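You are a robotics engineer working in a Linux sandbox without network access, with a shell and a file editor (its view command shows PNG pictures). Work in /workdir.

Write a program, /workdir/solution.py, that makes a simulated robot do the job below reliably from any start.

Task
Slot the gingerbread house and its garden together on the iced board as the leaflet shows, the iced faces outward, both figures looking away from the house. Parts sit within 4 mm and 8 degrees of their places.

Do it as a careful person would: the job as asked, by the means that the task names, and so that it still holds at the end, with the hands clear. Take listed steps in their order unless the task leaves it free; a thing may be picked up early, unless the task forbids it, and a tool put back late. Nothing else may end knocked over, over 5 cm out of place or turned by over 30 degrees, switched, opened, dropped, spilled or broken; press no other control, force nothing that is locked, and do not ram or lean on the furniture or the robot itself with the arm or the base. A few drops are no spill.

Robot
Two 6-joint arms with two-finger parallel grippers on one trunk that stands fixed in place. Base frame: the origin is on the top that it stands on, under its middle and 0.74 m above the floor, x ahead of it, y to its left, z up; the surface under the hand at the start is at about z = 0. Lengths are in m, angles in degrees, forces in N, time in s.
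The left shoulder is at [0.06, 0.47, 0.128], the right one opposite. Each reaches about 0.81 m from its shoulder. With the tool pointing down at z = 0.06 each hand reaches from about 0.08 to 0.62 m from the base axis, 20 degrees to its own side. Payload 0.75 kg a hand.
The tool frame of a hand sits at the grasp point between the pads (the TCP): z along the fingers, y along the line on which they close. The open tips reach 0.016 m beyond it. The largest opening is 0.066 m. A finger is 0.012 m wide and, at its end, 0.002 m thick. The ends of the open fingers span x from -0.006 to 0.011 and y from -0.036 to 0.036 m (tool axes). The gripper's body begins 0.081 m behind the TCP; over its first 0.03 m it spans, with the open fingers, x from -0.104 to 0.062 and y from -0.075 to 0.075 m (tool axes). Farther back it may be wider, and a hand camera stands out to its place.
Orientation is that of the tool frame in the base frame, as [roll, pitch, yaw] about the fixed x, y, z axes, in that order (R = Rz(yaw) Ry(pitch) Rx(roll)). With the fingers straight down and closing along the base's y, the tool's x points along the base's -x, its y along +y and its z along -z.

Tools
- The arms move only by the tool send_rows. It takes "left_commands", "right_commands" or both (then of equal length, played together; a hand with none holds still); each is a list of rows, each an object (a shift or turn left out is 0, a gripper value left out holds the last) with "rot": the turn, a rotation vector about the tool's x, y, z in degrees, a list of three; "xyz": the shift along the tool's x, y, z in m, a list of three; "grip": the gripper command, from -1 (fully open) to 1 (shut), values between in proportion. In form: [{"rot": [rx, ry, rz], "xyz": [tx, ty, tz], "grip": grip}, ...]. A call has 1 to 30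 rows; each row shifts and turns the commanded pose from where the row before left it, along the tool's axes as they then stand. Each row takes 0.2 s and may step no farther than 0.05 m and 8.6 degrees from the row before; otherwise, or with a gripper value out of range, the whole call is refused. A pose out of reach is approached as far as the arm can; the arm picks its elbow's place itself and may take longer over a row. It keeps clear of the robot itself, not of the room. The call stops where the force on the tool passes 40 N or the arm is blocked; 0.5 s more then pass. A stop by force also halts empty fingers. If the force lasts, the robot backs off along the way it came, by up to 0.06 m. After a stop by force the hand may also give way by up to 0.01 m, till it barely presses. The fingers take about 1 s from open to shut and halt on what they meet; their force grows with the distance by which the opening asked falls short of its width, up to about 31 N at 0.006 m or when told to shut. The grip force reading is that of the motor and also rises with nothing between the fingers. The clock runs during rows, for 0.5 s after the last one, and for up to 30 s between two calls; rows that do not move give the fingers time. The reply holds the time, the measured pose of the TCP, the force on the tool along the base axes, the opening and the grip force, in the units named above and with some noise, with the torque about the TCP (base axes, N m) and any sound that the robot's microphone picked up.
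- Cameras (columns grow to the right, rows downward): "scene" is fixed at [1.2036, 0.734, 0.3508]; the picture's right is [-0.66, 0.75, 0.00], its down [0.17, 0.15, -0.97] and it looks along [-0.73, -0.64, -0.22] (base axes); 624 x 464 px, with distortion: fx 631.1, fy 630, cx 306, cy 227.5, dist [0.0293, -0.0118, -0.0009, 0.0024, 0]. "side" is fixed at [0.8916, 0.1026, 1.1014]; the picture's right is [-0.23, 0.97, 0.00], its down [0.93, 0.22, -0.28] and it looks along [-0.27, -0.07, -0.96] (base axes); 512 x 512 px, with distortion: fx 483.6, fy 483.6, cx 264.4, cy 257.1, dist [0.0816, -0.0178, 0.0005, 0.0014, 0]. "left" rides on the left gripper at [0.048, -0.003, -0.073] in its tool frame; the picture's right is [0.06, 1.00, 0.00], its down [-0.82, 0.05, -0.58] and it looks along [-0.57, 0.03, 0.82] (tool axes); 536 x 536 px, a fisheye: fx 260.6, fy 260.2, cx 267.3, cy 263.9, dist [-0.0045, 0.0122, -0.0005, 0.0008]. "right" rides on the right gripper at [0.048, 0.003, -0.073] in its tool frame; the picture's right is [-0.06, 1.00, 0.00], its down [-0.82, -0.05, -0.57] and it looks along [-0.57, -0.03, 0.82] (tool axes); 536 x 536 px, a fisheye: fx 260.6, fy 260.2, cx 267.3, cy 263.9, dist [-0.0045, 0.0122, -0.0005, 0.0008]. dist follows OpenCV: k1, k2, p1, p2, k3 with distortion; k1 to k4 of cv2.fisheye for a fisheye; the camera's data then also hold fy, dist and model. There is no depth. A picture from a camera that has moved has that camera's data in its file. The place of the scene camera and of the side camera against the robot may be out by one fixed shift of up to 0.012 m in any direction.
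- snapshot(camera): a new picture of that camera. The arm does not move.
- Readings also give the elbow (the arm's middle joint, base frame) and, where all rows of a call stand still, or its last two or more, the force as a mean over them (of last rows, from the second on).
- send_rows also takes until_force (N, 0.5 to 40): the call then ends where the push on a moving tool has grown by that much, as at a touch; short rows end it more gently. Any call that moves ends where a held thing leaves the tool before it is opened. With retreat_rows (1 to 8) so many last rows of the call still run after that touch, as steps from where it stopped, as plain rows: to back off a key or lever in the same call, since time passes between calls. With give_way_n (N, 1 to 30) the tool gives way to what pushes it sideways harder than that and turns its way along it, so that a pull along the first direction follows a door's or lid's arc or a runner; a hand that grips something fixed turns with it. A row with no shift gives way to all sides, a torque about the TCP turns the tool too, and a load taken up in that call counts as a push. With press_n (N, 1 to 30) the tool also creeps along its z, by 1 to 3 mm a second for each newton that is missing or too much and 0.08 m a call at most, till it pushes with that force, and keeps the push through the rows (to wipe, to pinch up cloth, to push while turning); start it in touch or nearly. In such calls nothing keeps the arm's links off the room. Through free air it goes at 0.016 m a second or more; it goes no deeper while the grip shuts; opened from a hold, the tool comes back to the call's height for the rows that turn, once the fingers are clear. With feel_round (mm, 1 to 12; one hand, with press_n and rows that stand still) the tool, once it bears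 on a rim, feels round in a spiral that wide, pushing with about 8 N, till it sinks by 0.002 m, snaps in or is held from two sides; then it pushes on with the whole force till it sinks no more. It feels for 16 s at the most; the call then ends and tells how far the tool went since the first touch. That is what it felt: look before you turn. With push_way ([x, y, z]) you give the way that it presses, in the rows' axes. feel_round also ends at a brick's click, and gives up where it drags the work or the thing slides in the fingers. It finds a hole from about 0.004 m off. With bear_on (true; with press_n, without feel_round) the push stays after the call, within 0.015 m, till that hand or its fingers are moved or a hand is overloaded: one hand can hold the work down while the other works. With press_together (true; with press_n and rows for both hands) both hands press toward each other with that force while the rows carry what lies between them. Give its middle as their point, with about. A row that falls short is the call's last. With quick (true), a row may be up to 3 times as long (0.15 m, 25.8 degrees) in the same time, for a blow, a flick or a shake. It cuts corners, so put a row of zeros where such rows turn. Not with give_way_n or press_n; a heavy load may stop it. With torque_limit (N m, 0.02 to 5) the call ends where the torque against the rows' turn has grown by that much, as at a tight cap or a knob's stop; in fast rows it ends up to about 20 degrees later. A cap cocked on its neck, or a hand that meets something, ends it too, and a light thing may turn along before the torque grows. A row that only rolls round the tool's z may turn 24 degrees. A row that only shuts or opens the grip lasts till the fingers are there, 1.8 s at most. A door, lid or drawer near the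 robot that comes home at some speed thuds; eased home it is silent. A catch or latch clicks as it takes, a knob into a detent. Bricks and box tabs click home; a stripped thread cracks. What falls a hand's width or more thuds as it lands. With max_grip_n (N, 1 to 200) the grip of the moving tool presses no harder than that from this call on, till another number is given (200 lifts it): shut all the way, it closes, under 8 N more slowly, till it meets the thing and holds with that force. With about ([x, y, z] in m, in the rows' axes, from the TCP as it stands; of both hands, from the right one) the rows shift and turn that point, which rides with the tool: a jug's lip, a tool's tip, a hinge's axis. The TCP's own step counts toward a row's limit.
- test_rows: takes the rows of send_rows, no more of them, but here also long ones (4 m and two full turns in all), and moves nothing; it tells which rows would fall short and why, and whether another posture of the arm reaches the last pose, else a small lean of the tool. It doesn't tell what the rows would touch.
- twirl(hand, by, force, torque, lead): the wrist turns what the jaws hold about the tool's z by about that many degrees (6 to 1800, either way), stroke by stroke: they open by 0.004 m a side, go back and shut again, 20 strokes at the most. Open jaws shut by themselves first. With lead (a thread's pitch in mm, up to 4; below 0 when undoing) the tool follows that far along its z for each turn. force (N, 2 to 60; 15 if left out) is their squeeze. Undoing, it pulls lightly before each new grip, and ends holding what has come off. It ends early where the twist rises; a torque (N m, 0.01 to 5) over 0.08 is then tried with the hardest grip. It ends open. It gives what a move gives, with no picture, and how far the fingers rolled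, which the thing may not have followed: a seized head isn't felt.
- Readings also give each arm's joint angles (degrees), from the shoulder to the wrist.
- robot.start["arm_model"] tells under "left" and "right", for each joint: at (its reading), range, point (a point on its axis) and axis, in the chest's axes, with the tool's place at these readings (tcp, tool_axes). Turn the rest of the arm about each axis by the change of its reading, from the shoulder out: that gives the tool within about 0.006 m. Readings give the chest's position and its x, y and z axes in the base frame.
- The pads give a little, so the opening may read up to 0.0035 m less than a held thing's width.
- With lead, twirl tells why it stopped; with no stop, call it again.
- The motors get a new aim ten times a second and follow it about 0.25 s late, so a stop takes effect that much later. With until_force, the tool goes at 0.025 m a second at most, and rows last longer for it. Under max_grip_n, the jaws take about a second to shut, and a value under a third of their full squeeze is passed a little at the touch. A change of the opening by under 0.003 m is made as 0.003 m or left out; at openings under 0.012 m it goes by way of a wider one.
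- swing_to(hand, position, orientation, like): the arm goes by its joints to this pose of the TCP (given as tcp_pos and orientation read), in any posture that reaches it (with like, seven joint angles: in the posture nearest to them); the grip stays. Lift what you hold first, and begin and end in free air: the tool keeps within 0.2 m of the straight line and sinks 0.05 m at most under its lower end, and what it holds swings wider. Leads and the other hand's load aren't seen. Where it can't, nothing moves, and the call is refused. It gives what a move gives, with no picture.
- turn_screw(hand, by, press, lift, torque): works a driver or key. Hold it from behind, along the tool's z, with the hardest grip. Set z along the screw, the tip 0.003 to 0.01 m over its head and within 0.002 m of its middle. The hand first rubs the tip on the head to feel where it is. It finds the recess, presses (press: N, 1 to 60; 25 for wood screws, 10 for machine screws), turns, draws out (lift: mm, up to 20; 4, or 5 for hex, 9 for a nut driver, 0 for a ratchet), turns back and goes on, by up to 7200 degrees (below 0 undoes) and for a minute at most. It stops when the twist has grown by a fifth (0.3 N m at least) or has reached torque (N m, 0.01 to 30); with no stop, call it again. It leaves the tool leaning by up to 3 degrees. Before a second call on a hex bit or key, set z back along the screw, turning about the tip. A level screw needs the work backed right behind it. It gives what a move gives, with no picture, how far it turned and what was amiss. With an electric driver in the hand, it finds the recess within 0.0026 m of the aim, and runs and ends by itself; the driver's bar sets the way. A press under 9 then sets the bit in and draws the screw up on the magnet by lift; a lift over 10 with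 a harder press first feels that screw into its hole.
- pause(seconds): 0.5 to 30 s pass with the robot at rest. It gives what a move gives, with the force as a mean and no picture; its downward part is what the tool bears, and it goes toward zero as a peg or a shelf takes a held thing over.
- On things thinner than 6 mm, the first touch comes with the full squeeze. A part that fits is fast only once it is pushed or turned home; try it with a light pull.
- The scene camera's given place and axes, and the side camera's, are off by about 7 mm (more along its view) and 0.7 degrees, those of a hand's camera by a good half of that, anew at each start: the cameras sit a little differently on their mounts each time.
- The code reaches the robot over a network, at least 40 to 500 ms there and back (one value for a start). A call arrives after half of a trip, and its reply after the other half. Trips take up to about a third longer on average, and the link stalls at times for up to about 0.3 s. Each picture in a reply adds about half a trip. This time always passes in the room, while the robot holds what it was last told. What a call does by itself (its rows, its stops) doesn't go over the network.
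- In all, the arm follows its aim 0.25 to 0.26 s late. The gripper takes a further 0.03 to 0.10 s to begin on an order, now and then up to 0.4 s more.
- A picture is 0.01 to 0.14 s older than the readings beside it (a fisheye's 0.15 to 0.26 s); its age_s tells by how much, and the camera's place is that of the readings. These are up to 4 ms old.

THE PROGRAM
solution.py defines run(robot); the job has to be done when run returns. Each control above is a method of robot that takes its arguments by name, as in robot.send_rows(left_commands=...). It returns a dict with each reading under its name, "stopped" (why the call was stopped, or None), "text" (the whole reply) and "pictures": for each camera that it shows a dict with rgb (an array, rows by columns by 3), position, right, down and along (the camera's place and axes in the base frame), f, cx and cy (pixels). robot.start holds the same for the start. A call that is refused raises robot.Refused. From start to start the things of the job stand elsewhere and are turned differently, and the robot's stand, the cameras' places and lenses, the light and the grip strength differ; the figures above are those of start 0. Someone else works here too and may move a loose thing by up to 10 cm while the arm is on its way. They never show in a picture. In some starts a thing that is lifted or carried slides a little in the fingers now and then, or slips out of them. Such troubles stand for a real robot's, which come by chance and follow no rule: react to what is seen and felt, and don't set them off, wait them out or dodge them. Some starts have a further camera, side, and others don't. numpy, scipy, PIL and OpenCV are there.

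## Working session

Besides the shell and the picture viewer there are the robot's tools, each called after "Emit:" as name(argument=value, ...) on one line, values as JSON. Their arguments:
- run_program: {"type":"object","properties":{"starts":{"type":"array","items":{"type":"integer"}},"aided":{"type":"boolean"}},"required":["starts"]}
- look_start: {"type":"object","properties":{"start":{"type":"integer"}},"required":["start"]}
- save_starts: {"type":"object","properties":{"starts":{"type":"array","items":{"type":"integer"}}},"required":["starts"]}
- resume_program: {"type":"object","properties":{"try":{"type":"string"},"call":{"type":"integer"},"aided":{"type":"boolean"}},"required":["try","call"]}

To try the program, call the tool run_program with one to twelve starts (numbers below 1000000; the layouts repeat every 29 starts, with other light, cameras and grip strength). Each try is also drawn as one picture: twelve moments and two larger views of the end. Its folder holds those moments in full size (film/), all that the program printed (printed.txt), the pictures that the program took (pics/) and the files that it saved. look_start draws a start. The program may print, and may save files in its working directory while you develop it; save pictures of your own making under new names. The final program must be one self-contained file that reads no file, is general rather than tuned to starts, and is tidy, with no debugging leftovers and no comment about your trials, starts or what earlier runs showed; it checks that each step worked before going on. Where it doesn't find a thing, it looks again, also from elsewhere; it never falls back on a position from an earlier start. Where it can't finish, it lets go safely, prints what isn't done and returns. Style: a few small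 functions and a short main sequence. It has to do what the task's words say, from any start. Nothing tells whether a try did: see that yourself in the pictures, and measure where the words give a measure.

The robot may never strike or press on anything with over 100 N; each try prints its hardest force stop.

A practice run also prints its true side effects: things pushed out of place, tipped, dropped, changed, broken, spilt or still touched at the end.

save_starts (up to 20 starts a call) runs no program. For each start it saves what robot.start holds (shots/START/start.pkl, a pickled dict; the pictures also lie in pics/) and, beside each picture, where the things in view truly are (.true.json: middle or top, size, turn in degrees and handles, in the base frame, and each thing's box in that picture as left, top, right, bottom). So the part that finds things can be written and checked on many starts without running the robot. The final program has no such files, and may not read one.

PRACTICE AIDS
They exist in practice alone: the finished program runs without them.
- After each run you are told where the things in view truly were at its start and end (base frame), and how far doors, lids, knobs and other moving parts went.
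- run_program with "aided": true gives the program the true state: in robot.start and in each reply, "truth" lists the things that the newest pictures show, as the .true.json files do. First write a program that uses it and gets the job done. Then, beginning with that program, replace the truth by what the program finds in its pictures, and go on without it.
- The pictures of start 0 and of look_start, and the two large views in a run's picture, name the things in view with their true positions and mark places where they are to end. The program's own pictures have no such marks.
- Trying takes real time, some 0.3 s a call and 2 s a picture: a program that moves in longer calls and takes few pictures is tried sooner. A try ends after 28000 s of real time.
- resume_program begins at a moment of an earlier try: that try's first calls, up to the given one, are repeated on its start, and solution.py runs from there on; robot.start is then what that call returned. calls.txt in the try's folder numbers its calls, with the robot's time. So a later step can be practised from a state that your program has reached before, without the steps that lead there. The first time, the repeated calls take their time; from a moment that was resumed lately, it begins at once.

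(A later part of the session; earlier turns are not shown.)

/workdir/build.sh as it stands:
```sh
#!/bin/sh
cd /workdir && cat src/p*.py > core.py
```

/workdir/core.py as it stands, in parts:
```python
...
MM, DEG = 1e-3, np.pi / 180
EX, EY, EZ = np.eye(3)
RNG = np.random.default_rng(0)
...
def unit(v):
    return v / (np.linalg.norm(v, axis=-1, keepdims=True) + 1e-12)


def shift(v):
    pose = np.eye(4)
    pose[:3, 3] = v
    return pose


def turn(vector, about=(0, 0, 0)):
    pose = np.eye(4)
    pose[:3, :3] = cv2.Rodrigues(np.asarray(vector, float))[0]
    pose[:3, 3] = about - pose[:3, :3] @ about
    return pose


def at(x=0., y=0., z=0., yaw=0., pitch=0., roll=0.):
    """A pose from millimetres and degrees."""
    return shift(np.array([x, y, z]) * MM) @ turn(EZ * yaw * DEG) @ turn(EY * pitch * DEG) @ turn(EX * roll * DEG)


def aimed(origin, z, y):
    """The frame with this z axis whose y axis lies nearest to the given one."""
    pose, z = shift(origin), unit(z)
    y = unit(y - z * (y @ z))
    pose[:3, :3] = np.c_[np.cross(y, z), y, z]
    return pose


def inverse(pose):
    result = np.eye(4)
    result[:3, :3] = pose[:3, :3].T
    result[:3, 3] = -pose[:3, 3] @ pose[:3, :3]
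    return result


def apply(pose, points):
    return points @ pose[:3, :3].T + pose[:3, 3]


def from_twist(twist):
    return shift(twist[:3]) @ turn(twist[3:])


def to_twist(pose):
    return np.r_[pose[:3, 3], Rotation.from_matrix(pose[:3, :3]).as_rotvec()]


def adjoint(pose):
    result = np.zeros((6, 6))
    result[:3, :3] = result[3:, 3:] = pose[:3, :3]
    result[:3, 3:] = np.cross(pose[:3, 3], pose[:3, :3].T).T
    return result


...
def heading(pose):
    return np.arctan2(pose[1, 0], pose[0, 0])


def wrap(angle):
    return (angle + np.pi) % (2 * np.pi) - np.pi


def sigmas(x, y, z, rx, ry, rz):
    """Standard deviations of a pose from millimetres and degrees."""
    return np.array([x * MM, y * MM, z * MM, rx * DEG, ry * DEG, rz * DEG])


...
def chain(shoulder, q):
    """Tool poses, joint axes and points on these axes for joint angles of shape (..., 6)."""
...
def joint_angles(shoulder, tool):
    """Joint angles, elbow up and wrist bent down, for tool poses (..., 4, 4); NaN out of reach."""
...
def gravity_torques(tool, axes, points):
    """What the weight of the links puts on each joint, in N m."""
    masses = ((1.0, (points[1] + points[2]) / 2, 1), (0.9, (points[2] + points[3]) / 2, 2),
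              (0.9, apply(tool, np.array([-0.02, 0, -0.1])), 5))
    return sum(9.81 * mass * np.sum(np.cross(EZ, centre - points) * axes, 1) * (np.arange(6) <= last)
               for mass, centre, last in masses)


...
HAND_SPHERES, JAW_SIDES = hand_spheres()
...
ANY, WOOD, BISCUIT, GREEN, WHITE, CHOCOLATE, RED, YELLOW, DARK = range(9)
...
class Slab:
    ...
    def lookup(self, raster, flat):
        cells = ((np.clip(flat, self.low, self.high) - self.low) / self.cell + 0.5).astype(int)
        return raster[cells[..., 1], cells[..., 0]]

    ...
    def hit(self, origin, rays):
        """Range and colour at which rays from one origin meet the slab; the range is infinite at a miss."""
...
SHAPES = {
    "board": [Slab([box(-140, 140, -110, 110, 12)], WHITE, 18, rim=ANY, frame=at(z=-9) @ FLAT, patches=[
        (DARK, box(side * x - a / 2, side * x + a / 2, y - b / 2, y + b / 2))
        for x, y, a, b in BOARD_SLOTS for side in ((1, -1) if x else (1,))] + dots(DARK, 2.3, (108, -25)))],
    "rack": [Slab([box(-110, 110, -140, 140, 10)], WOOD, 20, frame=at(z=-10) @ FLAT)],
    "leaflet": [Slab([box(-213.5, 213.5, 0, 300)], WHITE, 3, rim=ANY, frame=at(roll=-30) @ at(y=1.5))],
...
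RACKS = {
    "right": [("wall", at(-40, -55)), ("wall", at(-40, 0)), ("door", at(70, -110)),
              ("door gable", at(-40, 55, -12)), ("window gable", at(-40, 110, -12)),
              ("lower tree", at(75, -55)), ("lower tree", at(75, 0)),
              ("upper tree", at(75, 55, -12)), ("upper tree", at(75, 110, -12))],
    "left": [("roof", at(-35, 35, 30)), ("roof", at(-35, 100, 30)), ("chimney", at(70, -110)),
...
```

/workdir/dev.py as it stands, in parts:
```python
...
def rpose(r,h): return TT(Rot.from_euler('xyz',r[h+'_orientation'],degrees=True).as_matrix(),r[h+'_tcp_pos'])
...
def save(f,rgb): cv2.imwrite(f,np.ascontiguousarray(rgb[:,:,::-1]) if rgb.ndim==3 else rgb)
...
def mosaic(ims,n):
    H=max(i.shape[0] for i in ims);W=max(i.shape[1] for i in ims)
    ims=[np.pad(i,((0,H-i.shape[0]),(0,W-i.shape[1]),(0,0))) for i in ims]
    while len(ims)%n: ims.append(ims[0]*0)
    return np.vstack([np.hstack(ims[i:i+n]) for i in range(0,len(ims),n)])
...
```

```bash
cd /workdir && cat > src/p3_belief.py <<'E'


# ---------------------------------------------------------------- what is believed

class Belief:
    """The joint covariance of everything that is estimated; the means live in their owners."""

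    def __init__(self):
        self.covariance, self.owners = np.zeros((0, 0)), []

    def add(self, owner, sigma):
        start = len(self.covariance)
        self.covariance = np.pad(self.covariance, (0, len(sigma)))
        owner.block = np.arange(start, start + len(sigma))
        self.owners.append(owner)
        self.reset(owner.block, sigma)

    def reset(self, block, sigma):
        self.fade(block, sigma, 0)

    def fade(self, block, sigma, kept):
        self.covariance[block] *= kept
        self.covariance[:, block] *= kept
        self.loosen(block, sigma * np.sqrt(1 - kept ** 2))

    def loosen(self, block, sigma):
        self.covariance[block, block] += sigma ** 2

    def correct(self, linearise):
        """An iterated Kalman update; linearise gives a twist's Jacobian and its normal equations."""
        done = np.zeros(len(self.covariance))
        for _ in range(3):
            jacobian, hessian, gradient = linearise()
            spread = self.covariance @ jacobian.T
            gain = spread @ np.linalg.inv(np.eye(6) + hessian @ jacobian @ spread)
            step = gain @ (gradient + hessian @ jacobian @ done) - done
            for owner in self.owners:
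                if step[owner.block].any():
                    owner.nudge(step[owner.block])
            done += step
        self.covariance -= gain @ hessian @ spread.T
        self.covariance = (self.covariance + self.covariance.T) / 2


class Thing:
    """A rigid thing, placed relative to a parent: another thing, an arm or, with None, the table."""

    def __init__(self, belief, kind, parent, local, sigma):
        self.belief, self.kind, self.parent, self.local = belief, kind, parent, local
        self.shape, self.support, self.edges_seen = SHAPES[kind], 0., 0
        belief.add(self, sigma)

    def pose(self):
        return self.parent.pose() @ self.local if self.parent else self.local

    def put(self, parent, local, sigma):
        self.parent, self.local = parent, local
        self.belief.reset(self.block, sigma)

    def nudge(self, step):
        self.local = self.local @ from_twist(step)

    def jacobian(self):
        """How the thing's twist in the base frame depends on all estimated errors."""
        result = self.parent.jacobian() if self.parent else np.zeros((6, len(self.belief.covariance)))
        result[:, self.block] = adjoint(self.pose())
        return result

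    def slabs(self, pose, eye):
        return [(slab, pose @ slab.frame) for slab in self.shape]

    def distance(self, pose, points):
        return np.min([slab.distance(apply(inverse(pose @ slab.frame), points)) for slab in self.shape], 0)

    def bounds(self):
        """Middle and radius of a ball around the thing, in its own frame."""
        first = self.shape[0]
        return apply(first.frame, first.centre), np.linalg.norm(first.extent) + 6 * MM

    def spheres(self):
        """Rows of x, y, z and radius that stand for the thing while it is carried."""
        rows = []
        for slab in self.shape:
            grid = np.stack(np.meshgrid(*[np.linspace(c - e + 2 * MM, c + e - 2 * MM, int(e / (4.5 * MM)) + 1 + (e > 4 * MM))
                                          if e > 4 * MM else [c] for c, e in zip(slab.centre, slab.extent)]), -1).reshape(-1, 3)
            grid = grid[slab.distance(grid) < 1 * MM]
            rows.append(np.c_[apply(slab.frame, grid), np.full(len(grid), 3 * MM)])
        return np.vstack(rows)


class Lollipop(Thing):
    """A ball at the origin and a stick along -z; their outlines turn toward the eye."""

    def slabs(self, pose, eye):
        centre, axis, view = pose[:3, 3], pose[:3, 2], pose[:3, 3] - eye
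        return [(self.shape[0], aimed(centre, np.cross(view, axis + 1e-6), view)), (self.shape[1], aimed(centre, axis, view))]

    def distance(self, pose, points):
        local = apply(inverse(pose), points)
        stick = np.linalg.norm(local - np.clip(local[..., 2:], -50 * MM, 0) * EZ, axis=-1) - 2 * MM
        return np.minimum(stick, np.linalg.norm(local, axis=-1) - 10 * MM)

    def bounds(self):
        return -20 * MM * EZ, 33 * MM

    def spheres(self):
        return np.array([(0, 0, 0, 10)] + [(0, 0, -z, 2) for z in range(13, 50, 5)]) * MM


class ArmModel:
    """Where a hand and its camera truly are, given what the motors read."""

    SLACK = sigmas(0.5, 0.5, 0.5, 0.1, 0.1, 0.1)
    JITTER = sigmas(0.1, 0.1, 0.1, 0.03, 0.03, 0.03)
    PRIOR = np.r_[np.array([1.5, 1.5, 2, 2.5, 2.5, 2.5, 0.01, 0.12, 0.15, 0.2, 0.2, 0.01]) * DEG,
                  sigmas(2.5, 2.5, 3, 0.35, 0.35, 0.35), SLACK]

    def __init__(self, belief, name):
        self.belief, self.name, self.side = belief, name, 1 if name == "left" else -1
        self.shoulder = np.array([0.06, 0.47 * self.side, 0.128])
        self.mount = aimed(np.array([0.0475, -0.003 * self.side, -0.0726]), np.array([-0.5745, 0.0344 * self.side, 0.8178]),
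                           np.array([-0.8163, 0.049 * self.side, -0.5755]))
        self.errors = np.r_[np.zeros(6), np.array([0, 0.05, 0.25, 0.15, 0.15, 0]) * DEG, np.zeros(12)]
        self.offsets, self.give, self.mount_error, self.slack = self.errors.reshape(4, 6)
        self.q, self.opening, self.white_balance, self.cached = np.zeros(6), 0.066, None, None
        belief.add(self, self.PRIOR)

    def read(self, q):
        """Takes new joint readings; what was known of the slack fades as the arm moves on."""
        kept = np.exp(-np.abs(q - self.q).max() / (25 * DEG))
        self.belief.fade(self.block[18:], self.SLACK, kept)
        self.slack *= kept
        self.q, self.cached = q, None

    def nudge(self, step):
        self.errors += step
        self.cached = None

    def bend(self, q):
        """How far the true joint angles lie from the readings q."""
        return self.offsets + self.give * gravity_torques(*chain(self.shoulder, q))

    def state(self):
        if self.cached is None:
            true = self.q + self.bend(self.q)
            self.cached = (true, *chain(self.shoulder, true))
        return self.cached

    def pose(self):
        return self.state()[1] @ from_twist(self.slack)

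    def camera(self):
        return self.pose() @ self.mount @ from_twist(self.mount_error)

    def jacobian(self, of_camera=False):
        _, tool, axes, points = self.state()
        joints = np.vstack([np.cross(points, axes).T, axes.T])
        result = np.zeros((6, len(self.belief.covariance)))
        result[:, self.block] = np.hstack([joints, joints * gravity_torques(tool, axes, points),
                                           adjoint(self.camera()) * of_camera, adjoint(tool)])
        return result

    def spheres(self, q, opening):
        """Centres and radii of balls that fill hand and arm at true joint angles of shape (..., 6)."""
        tool, _, points = chain(self.shoulder, q)
        hand = HAND_SPHERES[:, :3] + np.outer(JAW_SIDES * opening / 2, EY)
        hand = hand @ np.swapaxes(tool[..., :3, :3], -1, -2) + tool[..., None, :3, 3]
        shares = np.linspace(0, 1, 7)[1:, None]
        links = [points[..., None, a, :] + shares * (points[..., None, b, :] - points[..., None, a, :])
                 for a, b in ((3, 2), (2, 1))]
        return np.concatenate([hand] + links, -2), np.r_[HAND_SPHERES[:, 3], np.full(12, 0.045)]
E
cat > src/p4_vision.py <<'E'


# ---------------------------------------------------------------- seeing

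# Log red over green, log green over blue and log brightness of each colour, and how far they vary.
SHADES = np.array([(0, 0, 0), (0.22, 0.52, -0.6), (0.58, 0.58, -1.3), (-0.6, 0.5, -1.7), (0, 0.05, -0.05),
                   (0.4, 0.25, -1.9), (1.35, 0.05, -1.2), (0.2, 1.4, -0.9), (0.15, 0.25, -1.9)])
SPREADS = np.array([(9, 9, 9), (0.06, 0.1, 0.45), (0.09, 0.14, 0.5), (0.25, 0.2, 0.5), (0.08, 0.13, 0.25),
                    (0.18, 0.2, 0.4), (0.3, 0.2, 0.5), (0.12, 0.35, 0.45), (0.25, 0.35, 0.5)])


def shades(rgb):
    logs = np.log(np.maximum(rgb, 0) + 0.03)
    return np.stack([logs[..., 0] - logs[..., 1], logs[..., 1] - logs[..., 2], logs.mean(-1)], -1)


def unlikeness(shade, colour):
    return np.linalg.norm((shade - SHADES[colour]) / SPREADS[colour], axis=-1)


class Picture:
    """A picture of a fisheye hand camera, scaled so that the table's wood has its usual colour."""

    def __init__(self, arm, data):
        self.arm, self.q, self.opening, self.bends = arm, arm.q, arm.opening, np.asarray(data["dist"])
        self.focal, self.centre = np.array([data["f"], data["fy"]]), np.array([data["cx"], data["cy"]])
        self.rgb = np.float32(data["rgb"]) / 255
        self.lit = cv2.erode(np.uint8(cv2.blur(self.rgb.max(2), (5, 5)) > 0.02), np.ones((5, 5)), borderValue=0)
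        if arm.white_balance is None:
            arm.white_balance = self.balance()
        self.rgb *= np.float32(arm.white_balance)

    def balance(self):
        x, y = np.meshgrid(np.arange(0.3, 0.62, 0.005), np.arange(0.2, 0.65, 0.005) * self.arm.side)
        rgb = self.sample(self.project(apply(inverse(self.arm.camera()), np.stack([x, y, 0 * x], -1))))
        wood = rgb[np.linalg.norm((shades(rgb) - SHADES[WOOD]) / (0.15, 0.25, 0.5), axis=-1) < 1.5]
        return np.array([0.74, 0.585, 0.335]) / np.median(wood, 0) if len(wood) > 50 else np.ones(3)

    def stretch(self, angle):
        return 1 + np.polyval(np.r_[self.bends[::-1], 0], angle ** 2)

    def project(self, points):
        radius = np.hypot(points[..., 0], points[..., 1]) + 1e-12
        angle = np.minimum(np.arctan2(radius, points[..., 2]), 1.6)
        return points[..., :2] * (angle * self.stretch(angle) / radius)[..., None] * self.focal + self.centre

    def rays(self, pixels):
        flat = (pixels - self.centre) / self.focal
        angle = radius = np.linalg.norm(flat, axis=-1) + 1e-12
        for _ in range(4):
            angle = radius / self.stretch(angle)
        return np.concatenate([flat * (np.sin(angle) / radius)[..., None], np.cos(angle)[..., None]], -1)

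    def sample(self, pixels, image=None):
        pixels = np.float32(pixels)
        return cv2.remap(self.rgb if image is None else image, pixels[..., 0], pixels[..., 1], cv2.INTER_LINEAR)

    def shows(self, pixels):
        return self.sample(pixels[None], self.lit)[0] > 0 if len(pixels) else np.zeros(0, bool)

    def slopes(self, points, normals):
        """How far edge points move along their normals in the picture for a twist in the camera's frame."""
        pixels = self.project(points)
        along = np.stack([np.sum((self.project(points + 1e-6 * axis) - pixels) * normals, 1) for axis in np.eye(3)], 1) / 1e-6
        return np.c_[along, np.cross(points, along)]

    def find_edges(self, pixels, normals, inner, outer, reach):
        """Offsets and scores of the three likeliest steps from the inner to the outer colour along each normal."""
        offsets = np.arange(-np.ceil(reach) - 2, np.ceil(reach) + 2.1, 0.5)
        line = pixels[:, None] + offsets[:, None] * normals[:, None]
        aside = 0.7 * normals[:, None, ::-1] * (1, -1)
        profile = (self.sample(line + aside) + self.sample(line - aside)) / 2
        strength = np.linalg.norm(profile[:, 5:-1] + profile[:, 4:-2] - profile[:, 2:-4] - profile[:, 1:-5], axis=-1)
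        before, peak, after = strength[:, :-2], strength[:, 1:-1], strength[:, 2:]
        found = offsets[4:-4] + 0.25 * (before - after) / np.minimum(before - 2 * peak + after, -1e-9)
        shade = shades(profile)
        inside, outside = unlikeness(shade, inner[:, None]), unlikeness(shade, outer[:, None])
        contrast = inside[:, 8:] - inside[:, :-8] + np.clip(outside[:, :-8] - outside[:, 8:], -1.5, 1.5)
        score = (np.clip(contrast / 3, 0, 1) * np.exp(-(inside[:, :-8] / 4.5) ** 2) * np.clip(peak / 0.12, 0, 1)
                 * (0.4 + 0.6 * np.exp(-(outside[:, 8:] / 4.5) ** 2)) * ((peak >= before) & (peak > after)))
        best = np.argsort(-score, 1)[:, :3]
        return np.clip(np.take_along_axis(found, best, 1), -99, 99), np.take_along_axis(score, best, 1)


class Sight:
    """Matches things to pictures and feeds what is seen to the belief."""

    def __init__(self, belief, arms, things):
        self.belief, self.arms, self.things = belief, arms, things

    def family(self, head):
        return [head] + [thing for thing in self.things if thing.parent is head]

    def cast(self, eye, rays, poses):
        """Range, colour and thing that each ray meets first; the robot counts as no thing."""
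        with np.errstate(divide="ignore", invalid="ignore"):
            ranges = np.where(rays[:, 2] < 0, -eye[2] / rays[:, 2], 9.)
        spots = eye + rays * ranges[:, None]
        colours = np.where((rays[:, 2] < 0) & (spots[:, 0] < 0.68) & (np.abs(spots[:, 1]) < 0.75), WOOD, ANY)
        owners = np.full(len(rays), None)
        for thing, pose in poses.items():
            middle, radius = thing.bounds()
            toward = apply(pose, middle) - eye
            k = np.flatnonzero(toward @ toward - np.maximum(rays @ toward, 0) ** 2 < radius ** 2)
            for slab, frame in thing.slabs(pose, eye) if len(k) else ():
                far, colour = slab.hit(apply(inverse(frame), eye), rays[k] @ frame[:3, :3])
                nearer = far < ranges[k]
                ranges[k[nearer]], colours[k[nearer]], owners[k[nearer]] = far[nearer], colour[nearer], thing
        for arm in self.arms:
            centres, radii = arm.spheres(arm.state()[0], arm.opening)
            apart = np.linalg.norm(centres - eye, axis=1) > radii + 0.02
            centres, radii = centres[apart] - eye, radii[apart] + 0.5 * MM
            along = rays @ centres.T
            far = np.where((np.sum(centres ** 2, 1) - along ** 2 < radii ** 2) & (along > 0), along - radii, np.inf).min(1)
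            nearer = far < ranges
            ranges[nearer], colours[nearer], owners[nearer] = far[nearer], ANY, None
        return ranges, colours, owners

    def outline(self, picture, members, moved, limit):
        """Edge points of the members, moved in the camera's frame, that should show with a contrast.

        Gives their owners, places in the camera's frame, normals in the picture and inner and outer colours.
        """
        camera = picture.arm.camera()
        eye, displacement = camera[:3, 3], camera @ moved @ inverse(camera)
        poses = {thing: displacement @ thing.pose() if thing in members else thing.pose() for thing in self.things}
        owners, points, tangents = [], [], []
        for thing in members:
            for slab, frame in thing.slabs(poses[thing], eye):
                view = apply(inverse(frame), eye) - slab.edges[:, 0]
                first, second = (np.sum(view * slab.edges[:, k], 1) > 0 for k in (2, 3))
                edges = slab.edges[((first != second) | first & (slab.rim != slab.colour)) & (slab.colour != WOOD)]
                points.append(apply(inverse(camera) @ frame, edges[:, 0]))
                tangents.append(edges[:, 1] @ (inverse(camera) @ frame)[:3, :3].T)
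                owners += [thing] * len(edges)
        owners, points, tangents = np.array(owners), np.vstack(points), np.vstack(tangents)
        pixels = picture.project(points)
        along = picture.project(points + 1e-4 * tangents) - pixels
        density = np.linalg.norm(along, axis=1) * 1e4 * np.linalg.norm(points, axis=1) / picture.focal[0]
        k = np.flatnonzero(picture.shows(pixels) & ((np.arange(len(points)) * 0.618) % 1 < density))
        k = k[np.linspace(0, len(k) - 1, min(len(k), 2 * limit)).astype(int)]
        owners, points, pixels, normals = owners[k], points[k], pixels[k], unit(along[k, ::-1] * (1, -1))
        rays = picture.rays(np.vstack([pixels - 1.3 * normals, pixels + 1.3 * normals])) @ camera[:3, :3].T
        ranges, colours, hits = (result.reshape(2, -1) for result in self.cast(eye, rays, poses))
        beyond = ranges - np.linalg.norm(points, axis=1)
        own = (hits == owners) & (np.abs(beyond) < 12 * MM)
        flip = ~own[0] | (colours[0] == ANY) | own[1] & (colours[1] != ANY) & (colours[1] < colours[0])
        inner, outer = np.where(flip, colours[::-1], colours)
        k = own.any(0) & (own | (beyond > -3 * MM)).all(0) & (inner != outer) & (inner != ANY) & np.where(flip, own[1], own[0])
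        return owners[k], points[k], (normals * np.where(flip, -1, 1)[:, None])[k], inner[k], outer[k]

    def relative(self, picture, thing):
        """How the thing's twist in the camera's frame depends on all estimated errors."""
        return adjoint(inverse(picture.arm.camera())) @ (thing.jacobian() - picture.arm.jacobian(of_camera=True))

    def align(self, picture, members):
        """Finds the rigid move that lays the members' edges on the picture's, from many starts within the doubt.

        Gives the move, the matches, and for every edge point its owner and whether it was matched.
        """
        jacobian = self.relative(picture, members[0])
        doubt = jacobian @ self.belief.covariance @ jacobian.T + np.diag(sigmas(0.2, 0.2, 0.2, 0.02, 0.02, 0.02) ** 2)
        stiffness, moved, reach = np.linalg.inv(doubt), np.eye(4), np.inf
        while True:
            owners, points, normals, inner, outer = self.outline(picture, members, moved, 100 + 50 * min(len(members), 5))
            if len(points) < 12:
                return moved, None, owners, np.zeros(len(points), bool)
            slopes, pixels = picture.slopes(points, normals), picture.project(points)
            first = reach == np.inf
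            reach = np.clip(3 * np.sqrt(np.sum(slopes @ doubt * slopes, 1).mean()), 3, 45) if first else max(3, reach / 4)
            offsets, scores = picture.find_edges(pixels, normals, inner, outer, reach)
            so_far, twists = to_twist(moved), np.zeros((1, 6))
            if first and reach > 3:
                twists = np.vstack([twists, RNG.multivariate_normal(np.zeros(6), 1.5 * doubt, 10 + 2 * int(reach), method="eigh")])
            for width in np.geomspace(max(reach / 3.5, 1.5), max(reach / 20, 0.7), 8):
                misses = offsets - (twists @ slopes.T)[..., None]
                weights = scores * np.exp(-0.5 * (misses / width) ** 2)
                agreement = weights.max(-1)
                misses, weights = np.sum(weights * misses, -1) / (weights.sum(-1) + 1e-9), agreement / width ** 2
                hessians = np.swapaxes(weights[..., None] * slopes, 1, 2) @ slopes + stiffness
                pulls = (weights * misses) @ slopes - (twists + so_far) @ stiffness
                twists = twists + np.linalg.solve(hessians, pulls[..., None])[..., 0]
            best = np.argmax(agreement.sum(1) - 0.5 * np.sum((twists + so_far) @ stiffness * (twists + so_far), 1))
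            before, moved = moved, from_twist(twists[best]) @ moved
            if reach <= 3:
                break
        misses = np.abs(offsets - (slopes @ twists[best])[:, None])
        pick = np.argmax(scores * np.exp(-0.5 * (misses / 1.2) ** 2), 1)[:, None]
        offsets, scores, misses = (np.take_along_axis(values, pick, 1)[:, 0] for values in (offsets, scores, misses))
        matches = apply(inverse(before), points), pixels + offsets[:, None] * normals, normals, scores
        return moved, matches, owners, (scores > 0.15) & (misses < 1.1 + 0.4 * MM * picture.focal[0] / np.linalg.norm(points, axis=1))

    def absorb(self, picture, thing, local, seen, normals, scores, start):
        """Corrects the belief by one thing's matched edge points, given in its own frame."""
        def linearise():
            points = apply(inverse(picture.arm.camera()) @ thing.pose(), local)
            misses, slopes = np.sum((seen - picture.project(points)) * normals, 1), picture.slopes(points, normals)
            return self.relative(picture, thing), slopes.T * weights @ slopes, slopes.T * weights @ misses

        points = apply(start, local)
        noise = np.hypot(0.35, 0.25 * MM * picture.focal[0] / np.linalg.norm(points, axis=1))
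        misses = np.sum((seen - picture.project(points)) * normals, 1)
        weights = scores / (noise ** 2 + 2 * misses ** 2) * min(0.5, 40 / len(local))
        self.belief.correct(linearise)

    def match(self, picture, members, needed=0.5):
        """Matches things that move as one and, if enough of their edges are there, believes it."""
        moved, matches, owners, good = self.align(picture, members)
        accepted = good.sum() >= 15 and good.mean() >= needed
        seen_from = {thing: inverse(picture.arm.camera()) @ thing.pose() for thing in members}
        for thing in members:
            k = good & (owners == thing)
            thing.edges_seen = np.sum(owners == thing)
            thing.support = k.sum() / max(thing.edges_seen, 1)
            if accepted and k.sum() >= 5 and thing.support > 0.3:
                points, seen, normals, scores = (values[k] for values in matches)
                self.absorb(picture, thing, apply(inverse(seen_from[thing]), points), seen, normals, scores, moved @ seen_from[thing])
        return accepted

    def probes(self, members, base):
        """Points of the members, in the base frame turned by none, with the colour that should (+1) or should not (-1) be there."""
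        rows = []
        for thing in members:
            pose = base @ inverse(members[0].pose()) @ thing.pose()
            for slab, frame in thing.slabs(pose, pose[:3, 3] + EZ):
                count = (slab.colour != WOOD) * 4000
                flat = RNG.uniform(slab.low - 8 * MM, slab.high + 8 * MM, (count, 2))
                distance = slab.distance(np.insert(flat, 1, 0, 1))
                points = apply(frame, np.insert(flat, 1, -slab.half, 1))
                inside = (distance < 0) & (slab.lookup(slab.colours, flat) == slab.colour)
                outside = (distance > 4 * MM) & (distance < 0.2 * slab.size + 8 * MM)
                share = int(np.clip(150 / len(members) / len(thing.shape), 16, 60))
                for chosen, sign in ((inside, 1), (outside, -1)):
                    chosen = points[chosen & (points[:, 2] > members[0].shape[0].half * 1.9 * (len(members) > 1) - 1e-4)][:share]
                    rows += [(*point, slab.colour, sign) for point in chosen]
        return np.array(rows)

    def sweep(self, picture, members, base, region, step, yaws, count):
        """The likeliest poses of the members: base, turned by one of the yaws and shifted within the region."""
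        probes = self.probes(members, base)
        border = int(np.hypot(probes[:, 0], probes[:, 1]).max() / step) + 2
        xs, ys = (low + step * np.arange(-border, int((high - low) / step) + border + 1) for low, high in region)
        shade, camera, layers = shades(picture.rgb), inverse(picture.arm.camera()), {}
        keys = [(round(z / (2.5 * step)), int(colour)) for _, _, z, colour, _ in probes]
        likeness = {colour: np.float32(np.exp(-(unlikeness(shade, colour) / 3) ** 2)) for _, colour in set(keys)}
        for level, colour in set(keys):
            grid = np.stack(np.meshgrid(xs, ys, [level * 2.5 * step], indexing="ij"), -1)[:, :, 0]
            layers[level, colour] = cv2.blur(picture.sample(picture.project(apply(camera, grid)), likeness[colour]), (2, 2), anchor=(0, 0))
        scores = np.zeros((len(yaws), len(xs) - 2 * border, len(ys) - 2 * border), np.float32)
        for score, yaw in zip(scores, yaws):
            cells = np.floor(apply(turn(EZ * yaw), probes[:, :3]) / step).astype(int) + border
            for (i, j, _), key, sign in zip(cells, keys, probes[:, 4]):
                score += np.float32(sign) * layers[key][i:i + score.shape[0], j:j + score.shape[1]]
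        poses = []
        for _ in range(count):
            k, i, j = np.unravel_index(scores.argmax(), scores.shape)
            poses.append(shift((xs[i + border], ys[j + border], 0)) @ turn(EZ * yaws[k]) @ base)
            near = int(0.02 / step)
            scores[np.abs(wrap(yaws - yaws[k])) < 25 * DEG, max(i - near, 0):i + near, max(j - near, 0):j + near] = -np.inf
        return poses

    def locate(self, picture, head, base, region, yaws, sigma, step=4 * MM, count=4, needed=0.55):
        """Searches a region for a thing and what stands in it, and believes the best candidate if it is good."""
        members, earlier, ranked = self.family(head), (head.parent, head.local), []
        for pose in self.sweep(picture, members, base, region, step, yaws, count):
            head.put(None, pose, sigma)
            good = self.align(picture, members)[3]
            ranked.append((good.sum() / (len(good) + 15), pose))
        head.put(None, max(ranked, key=lambda entry: entry[0])[1], sigma)
        if self.match(picture, members, needed):
            return True
        head.put(*earlier, sigma)
        return False
E
./build.sh; cat > vt.py <<'E'
"""offline vision helpers"""
import pickle,json,glob,time,sys
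from core import *
import core,dev
np.set_printoptions(precision=3,suppress=True,linewidth=170)
def setup():
    B=Belief();arms={h:ArmModel(B,h) for h in ('left','right')};things=[];return B,arms,things,Sight(B,list(arms.values()),things)
def feed(a,r):
    a.read(joint_angles(a.shoulder,dev.rpose(r,a.name)));a.opening=r[a.name+'_width']
def draw(S,pic,members,im=None,k=2):
    if im is None: im=cv2.resize(np.uint8(np.clip(pic.rgb*255,0,255)),None,fx=k,fy=k,interpolation=cv2.INTER_CUBIC)
    o,p,n,i,u=S.outline(pic,members,np.eye(4),600)
    if len(p)==0: return im
    px=pic.project(p);off,sc=pic.find_edges(px,n,i,u,3);good=((np.abs(off)<1.2)&(sc>0.15)).any(1)
    for (x,y),g in zip(px,good): cv2.circle(im,(int((x+.5)*k*16-8),int((y+.5)*k*16-8)),14,(0,255,255) if g else (255,0,255),-1,cv2.LINE_AA,4)
    return im
def truth(s):
    th={}
    for f in glob.glob(f'/workdir/shots/{s%29}/pics/*.true.json'):
        for t in json.load(open(f))['things']: th[(t['name'],tuple(t['centre']))]=t
    return list(th.values())
E
cat > t1.py <<'E'
from vt import *
WIDE=sigmas(10,10,0.4,0.05,0.05,4);SEAT=sigmas(.3,.3,.15,.3,.1,.6)
ims=[]
for s in map(int,sys.argv[1:]):
    log=pickle.load(open(f'runs/012_start{s}/log.pkl','rb'));B,A,things,S=setup()
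    for h in A: feed(A[h],log[0][1])
    board=Thing(B,'board',None,at(0,0,-900),WIDE);things.append(board);racks={}
    for h in A:
        racks[h]=Thing(B,'rack',None,at(0,0,-900),WIDE);things.append(racks[h])
        things+=[Thing(B,k,racks[h],p,SEAT) for k,p in RACKS[h]]
    found=set();n=0;t0=time.time();out=''
    for e in log[1:]:
        a=A[e[1]]
        if e[0]=='move': feed(a,e[3]);continue
        pic=Picture(a,e[2]);r=racks[a.name];t=time.time();out+=' |'
        for hd in (board,racks['left'],racks['right']):
            if hd in found: ok=S.match(pic,S.family(hd));f=S.family(hd);out+=' %s%d'%('+' if ok else '-',100*sum(x.support*x.edges_seen for x in f)/max(1,sum(x.edges_seen for x in f)))
        if r not in found and S.locate(pic,r,at(z=20),((.35,.65),sorted((a.side*.15,a.side*.55))),np.arange(60,121,5)*DEG,WIDE): found.add(r);out+=' R'
        if board not in found and n%7 in(1,2) and S.locate(pic,board,at(z=18),((.35,.65),(-.2,.2)),np.arange(0,360,5)*DEG,WIDE): found.add(board);out+=' B'
        if n%7 in (0,2,4): ims.append(draw(S,pic,things,k=1))
        n+=1
    print(s,'%.1fs'%(time.time()-t0),out)
    th=truth(s);tb=[t for t in th if 'board' in t['name']][0];P=board.pose()
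    o='   board %s %.1f'%(np.round((P[:2,3]-tb['centre'][:2])*1e3,1),wrap(heading(P)-tb['yaw']*DEG)/DEG)
    for k,nm in (('door','chocolate door'),('man','gingerbread man')):
        t=[t for t in th if t['name']==nm][0];P=[x for x in things if x.kind==k][0].pose();o+=' %s %s %.1f'%(k,np.round((P[:2,3]-t['centre'][:2])*1e3,1),wrap(heading(P)-t['yaw']*DEG)/DEG)
    print(o,[np.round(a.offsets/DEG,1) for a in A.values()])
dev.save('w/m.png',dev.mosaic(ims[:6],3))
E
python t1.py 15 1
```

```text
15 2.2s  | R | +75 B | +81 -0 | +97 +68 | +100 +68 | +92 +80 | +100 +78 | -0 -0 R | +99 +77 +91 | +99 +74 +96 | +96 +85 +91 | +100 -0 +87 | +85 -0 +92 | -0 -0 +93
   board [ 1.5 -0.6] -0.1 door [ 0.  -0.3] -0.2 man [ 3.2 -1.3] 0.0 [array([-0.9,  0.1, -0.9,  1.8, -0.5,  1.1]), array([-1.4, -0. , -0.4,  3.2,  0.2,  3.2])]
1 2.1s  | R | +68 B | +98 +100 | +100 +78 | +98 +71 | +92 +79 | +97 +76 | +99 -0 R | +98 +78 +89 | +99 +82 +97 | +98 +80 +86 | +98 -0 +89 | +98 +75 +90 | +100 -0 +92
   board [1.7 0.7] 0.2 door [0.9 1.8] -0.1 man [1.7 0.3] 0.5 [array([-0.8, -0.2, -0.6,  2.1, -1. , -3.4]), array([ 0.2,  0.3, -0.8, -0. ,  0.2,  0.3])]
```

```bash
cd /workdir && ls && wc -l src/*.py && cat build.sh
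```

```text
__pycache__
an10.py
an8.py
build.sh
cal0.py
core.py
dev.py
ef.py
pics
runs
shots
solution.py
src
start0
t1.py
vt.py
w
  174 src/p1_math.py
  185 src/p2_kit.py
  171 src/p3_belief.py
  273 src/p4_vision.py
  803 total
#!/bin/sh
cd /workdir && cat src/p*.py > core.py
```

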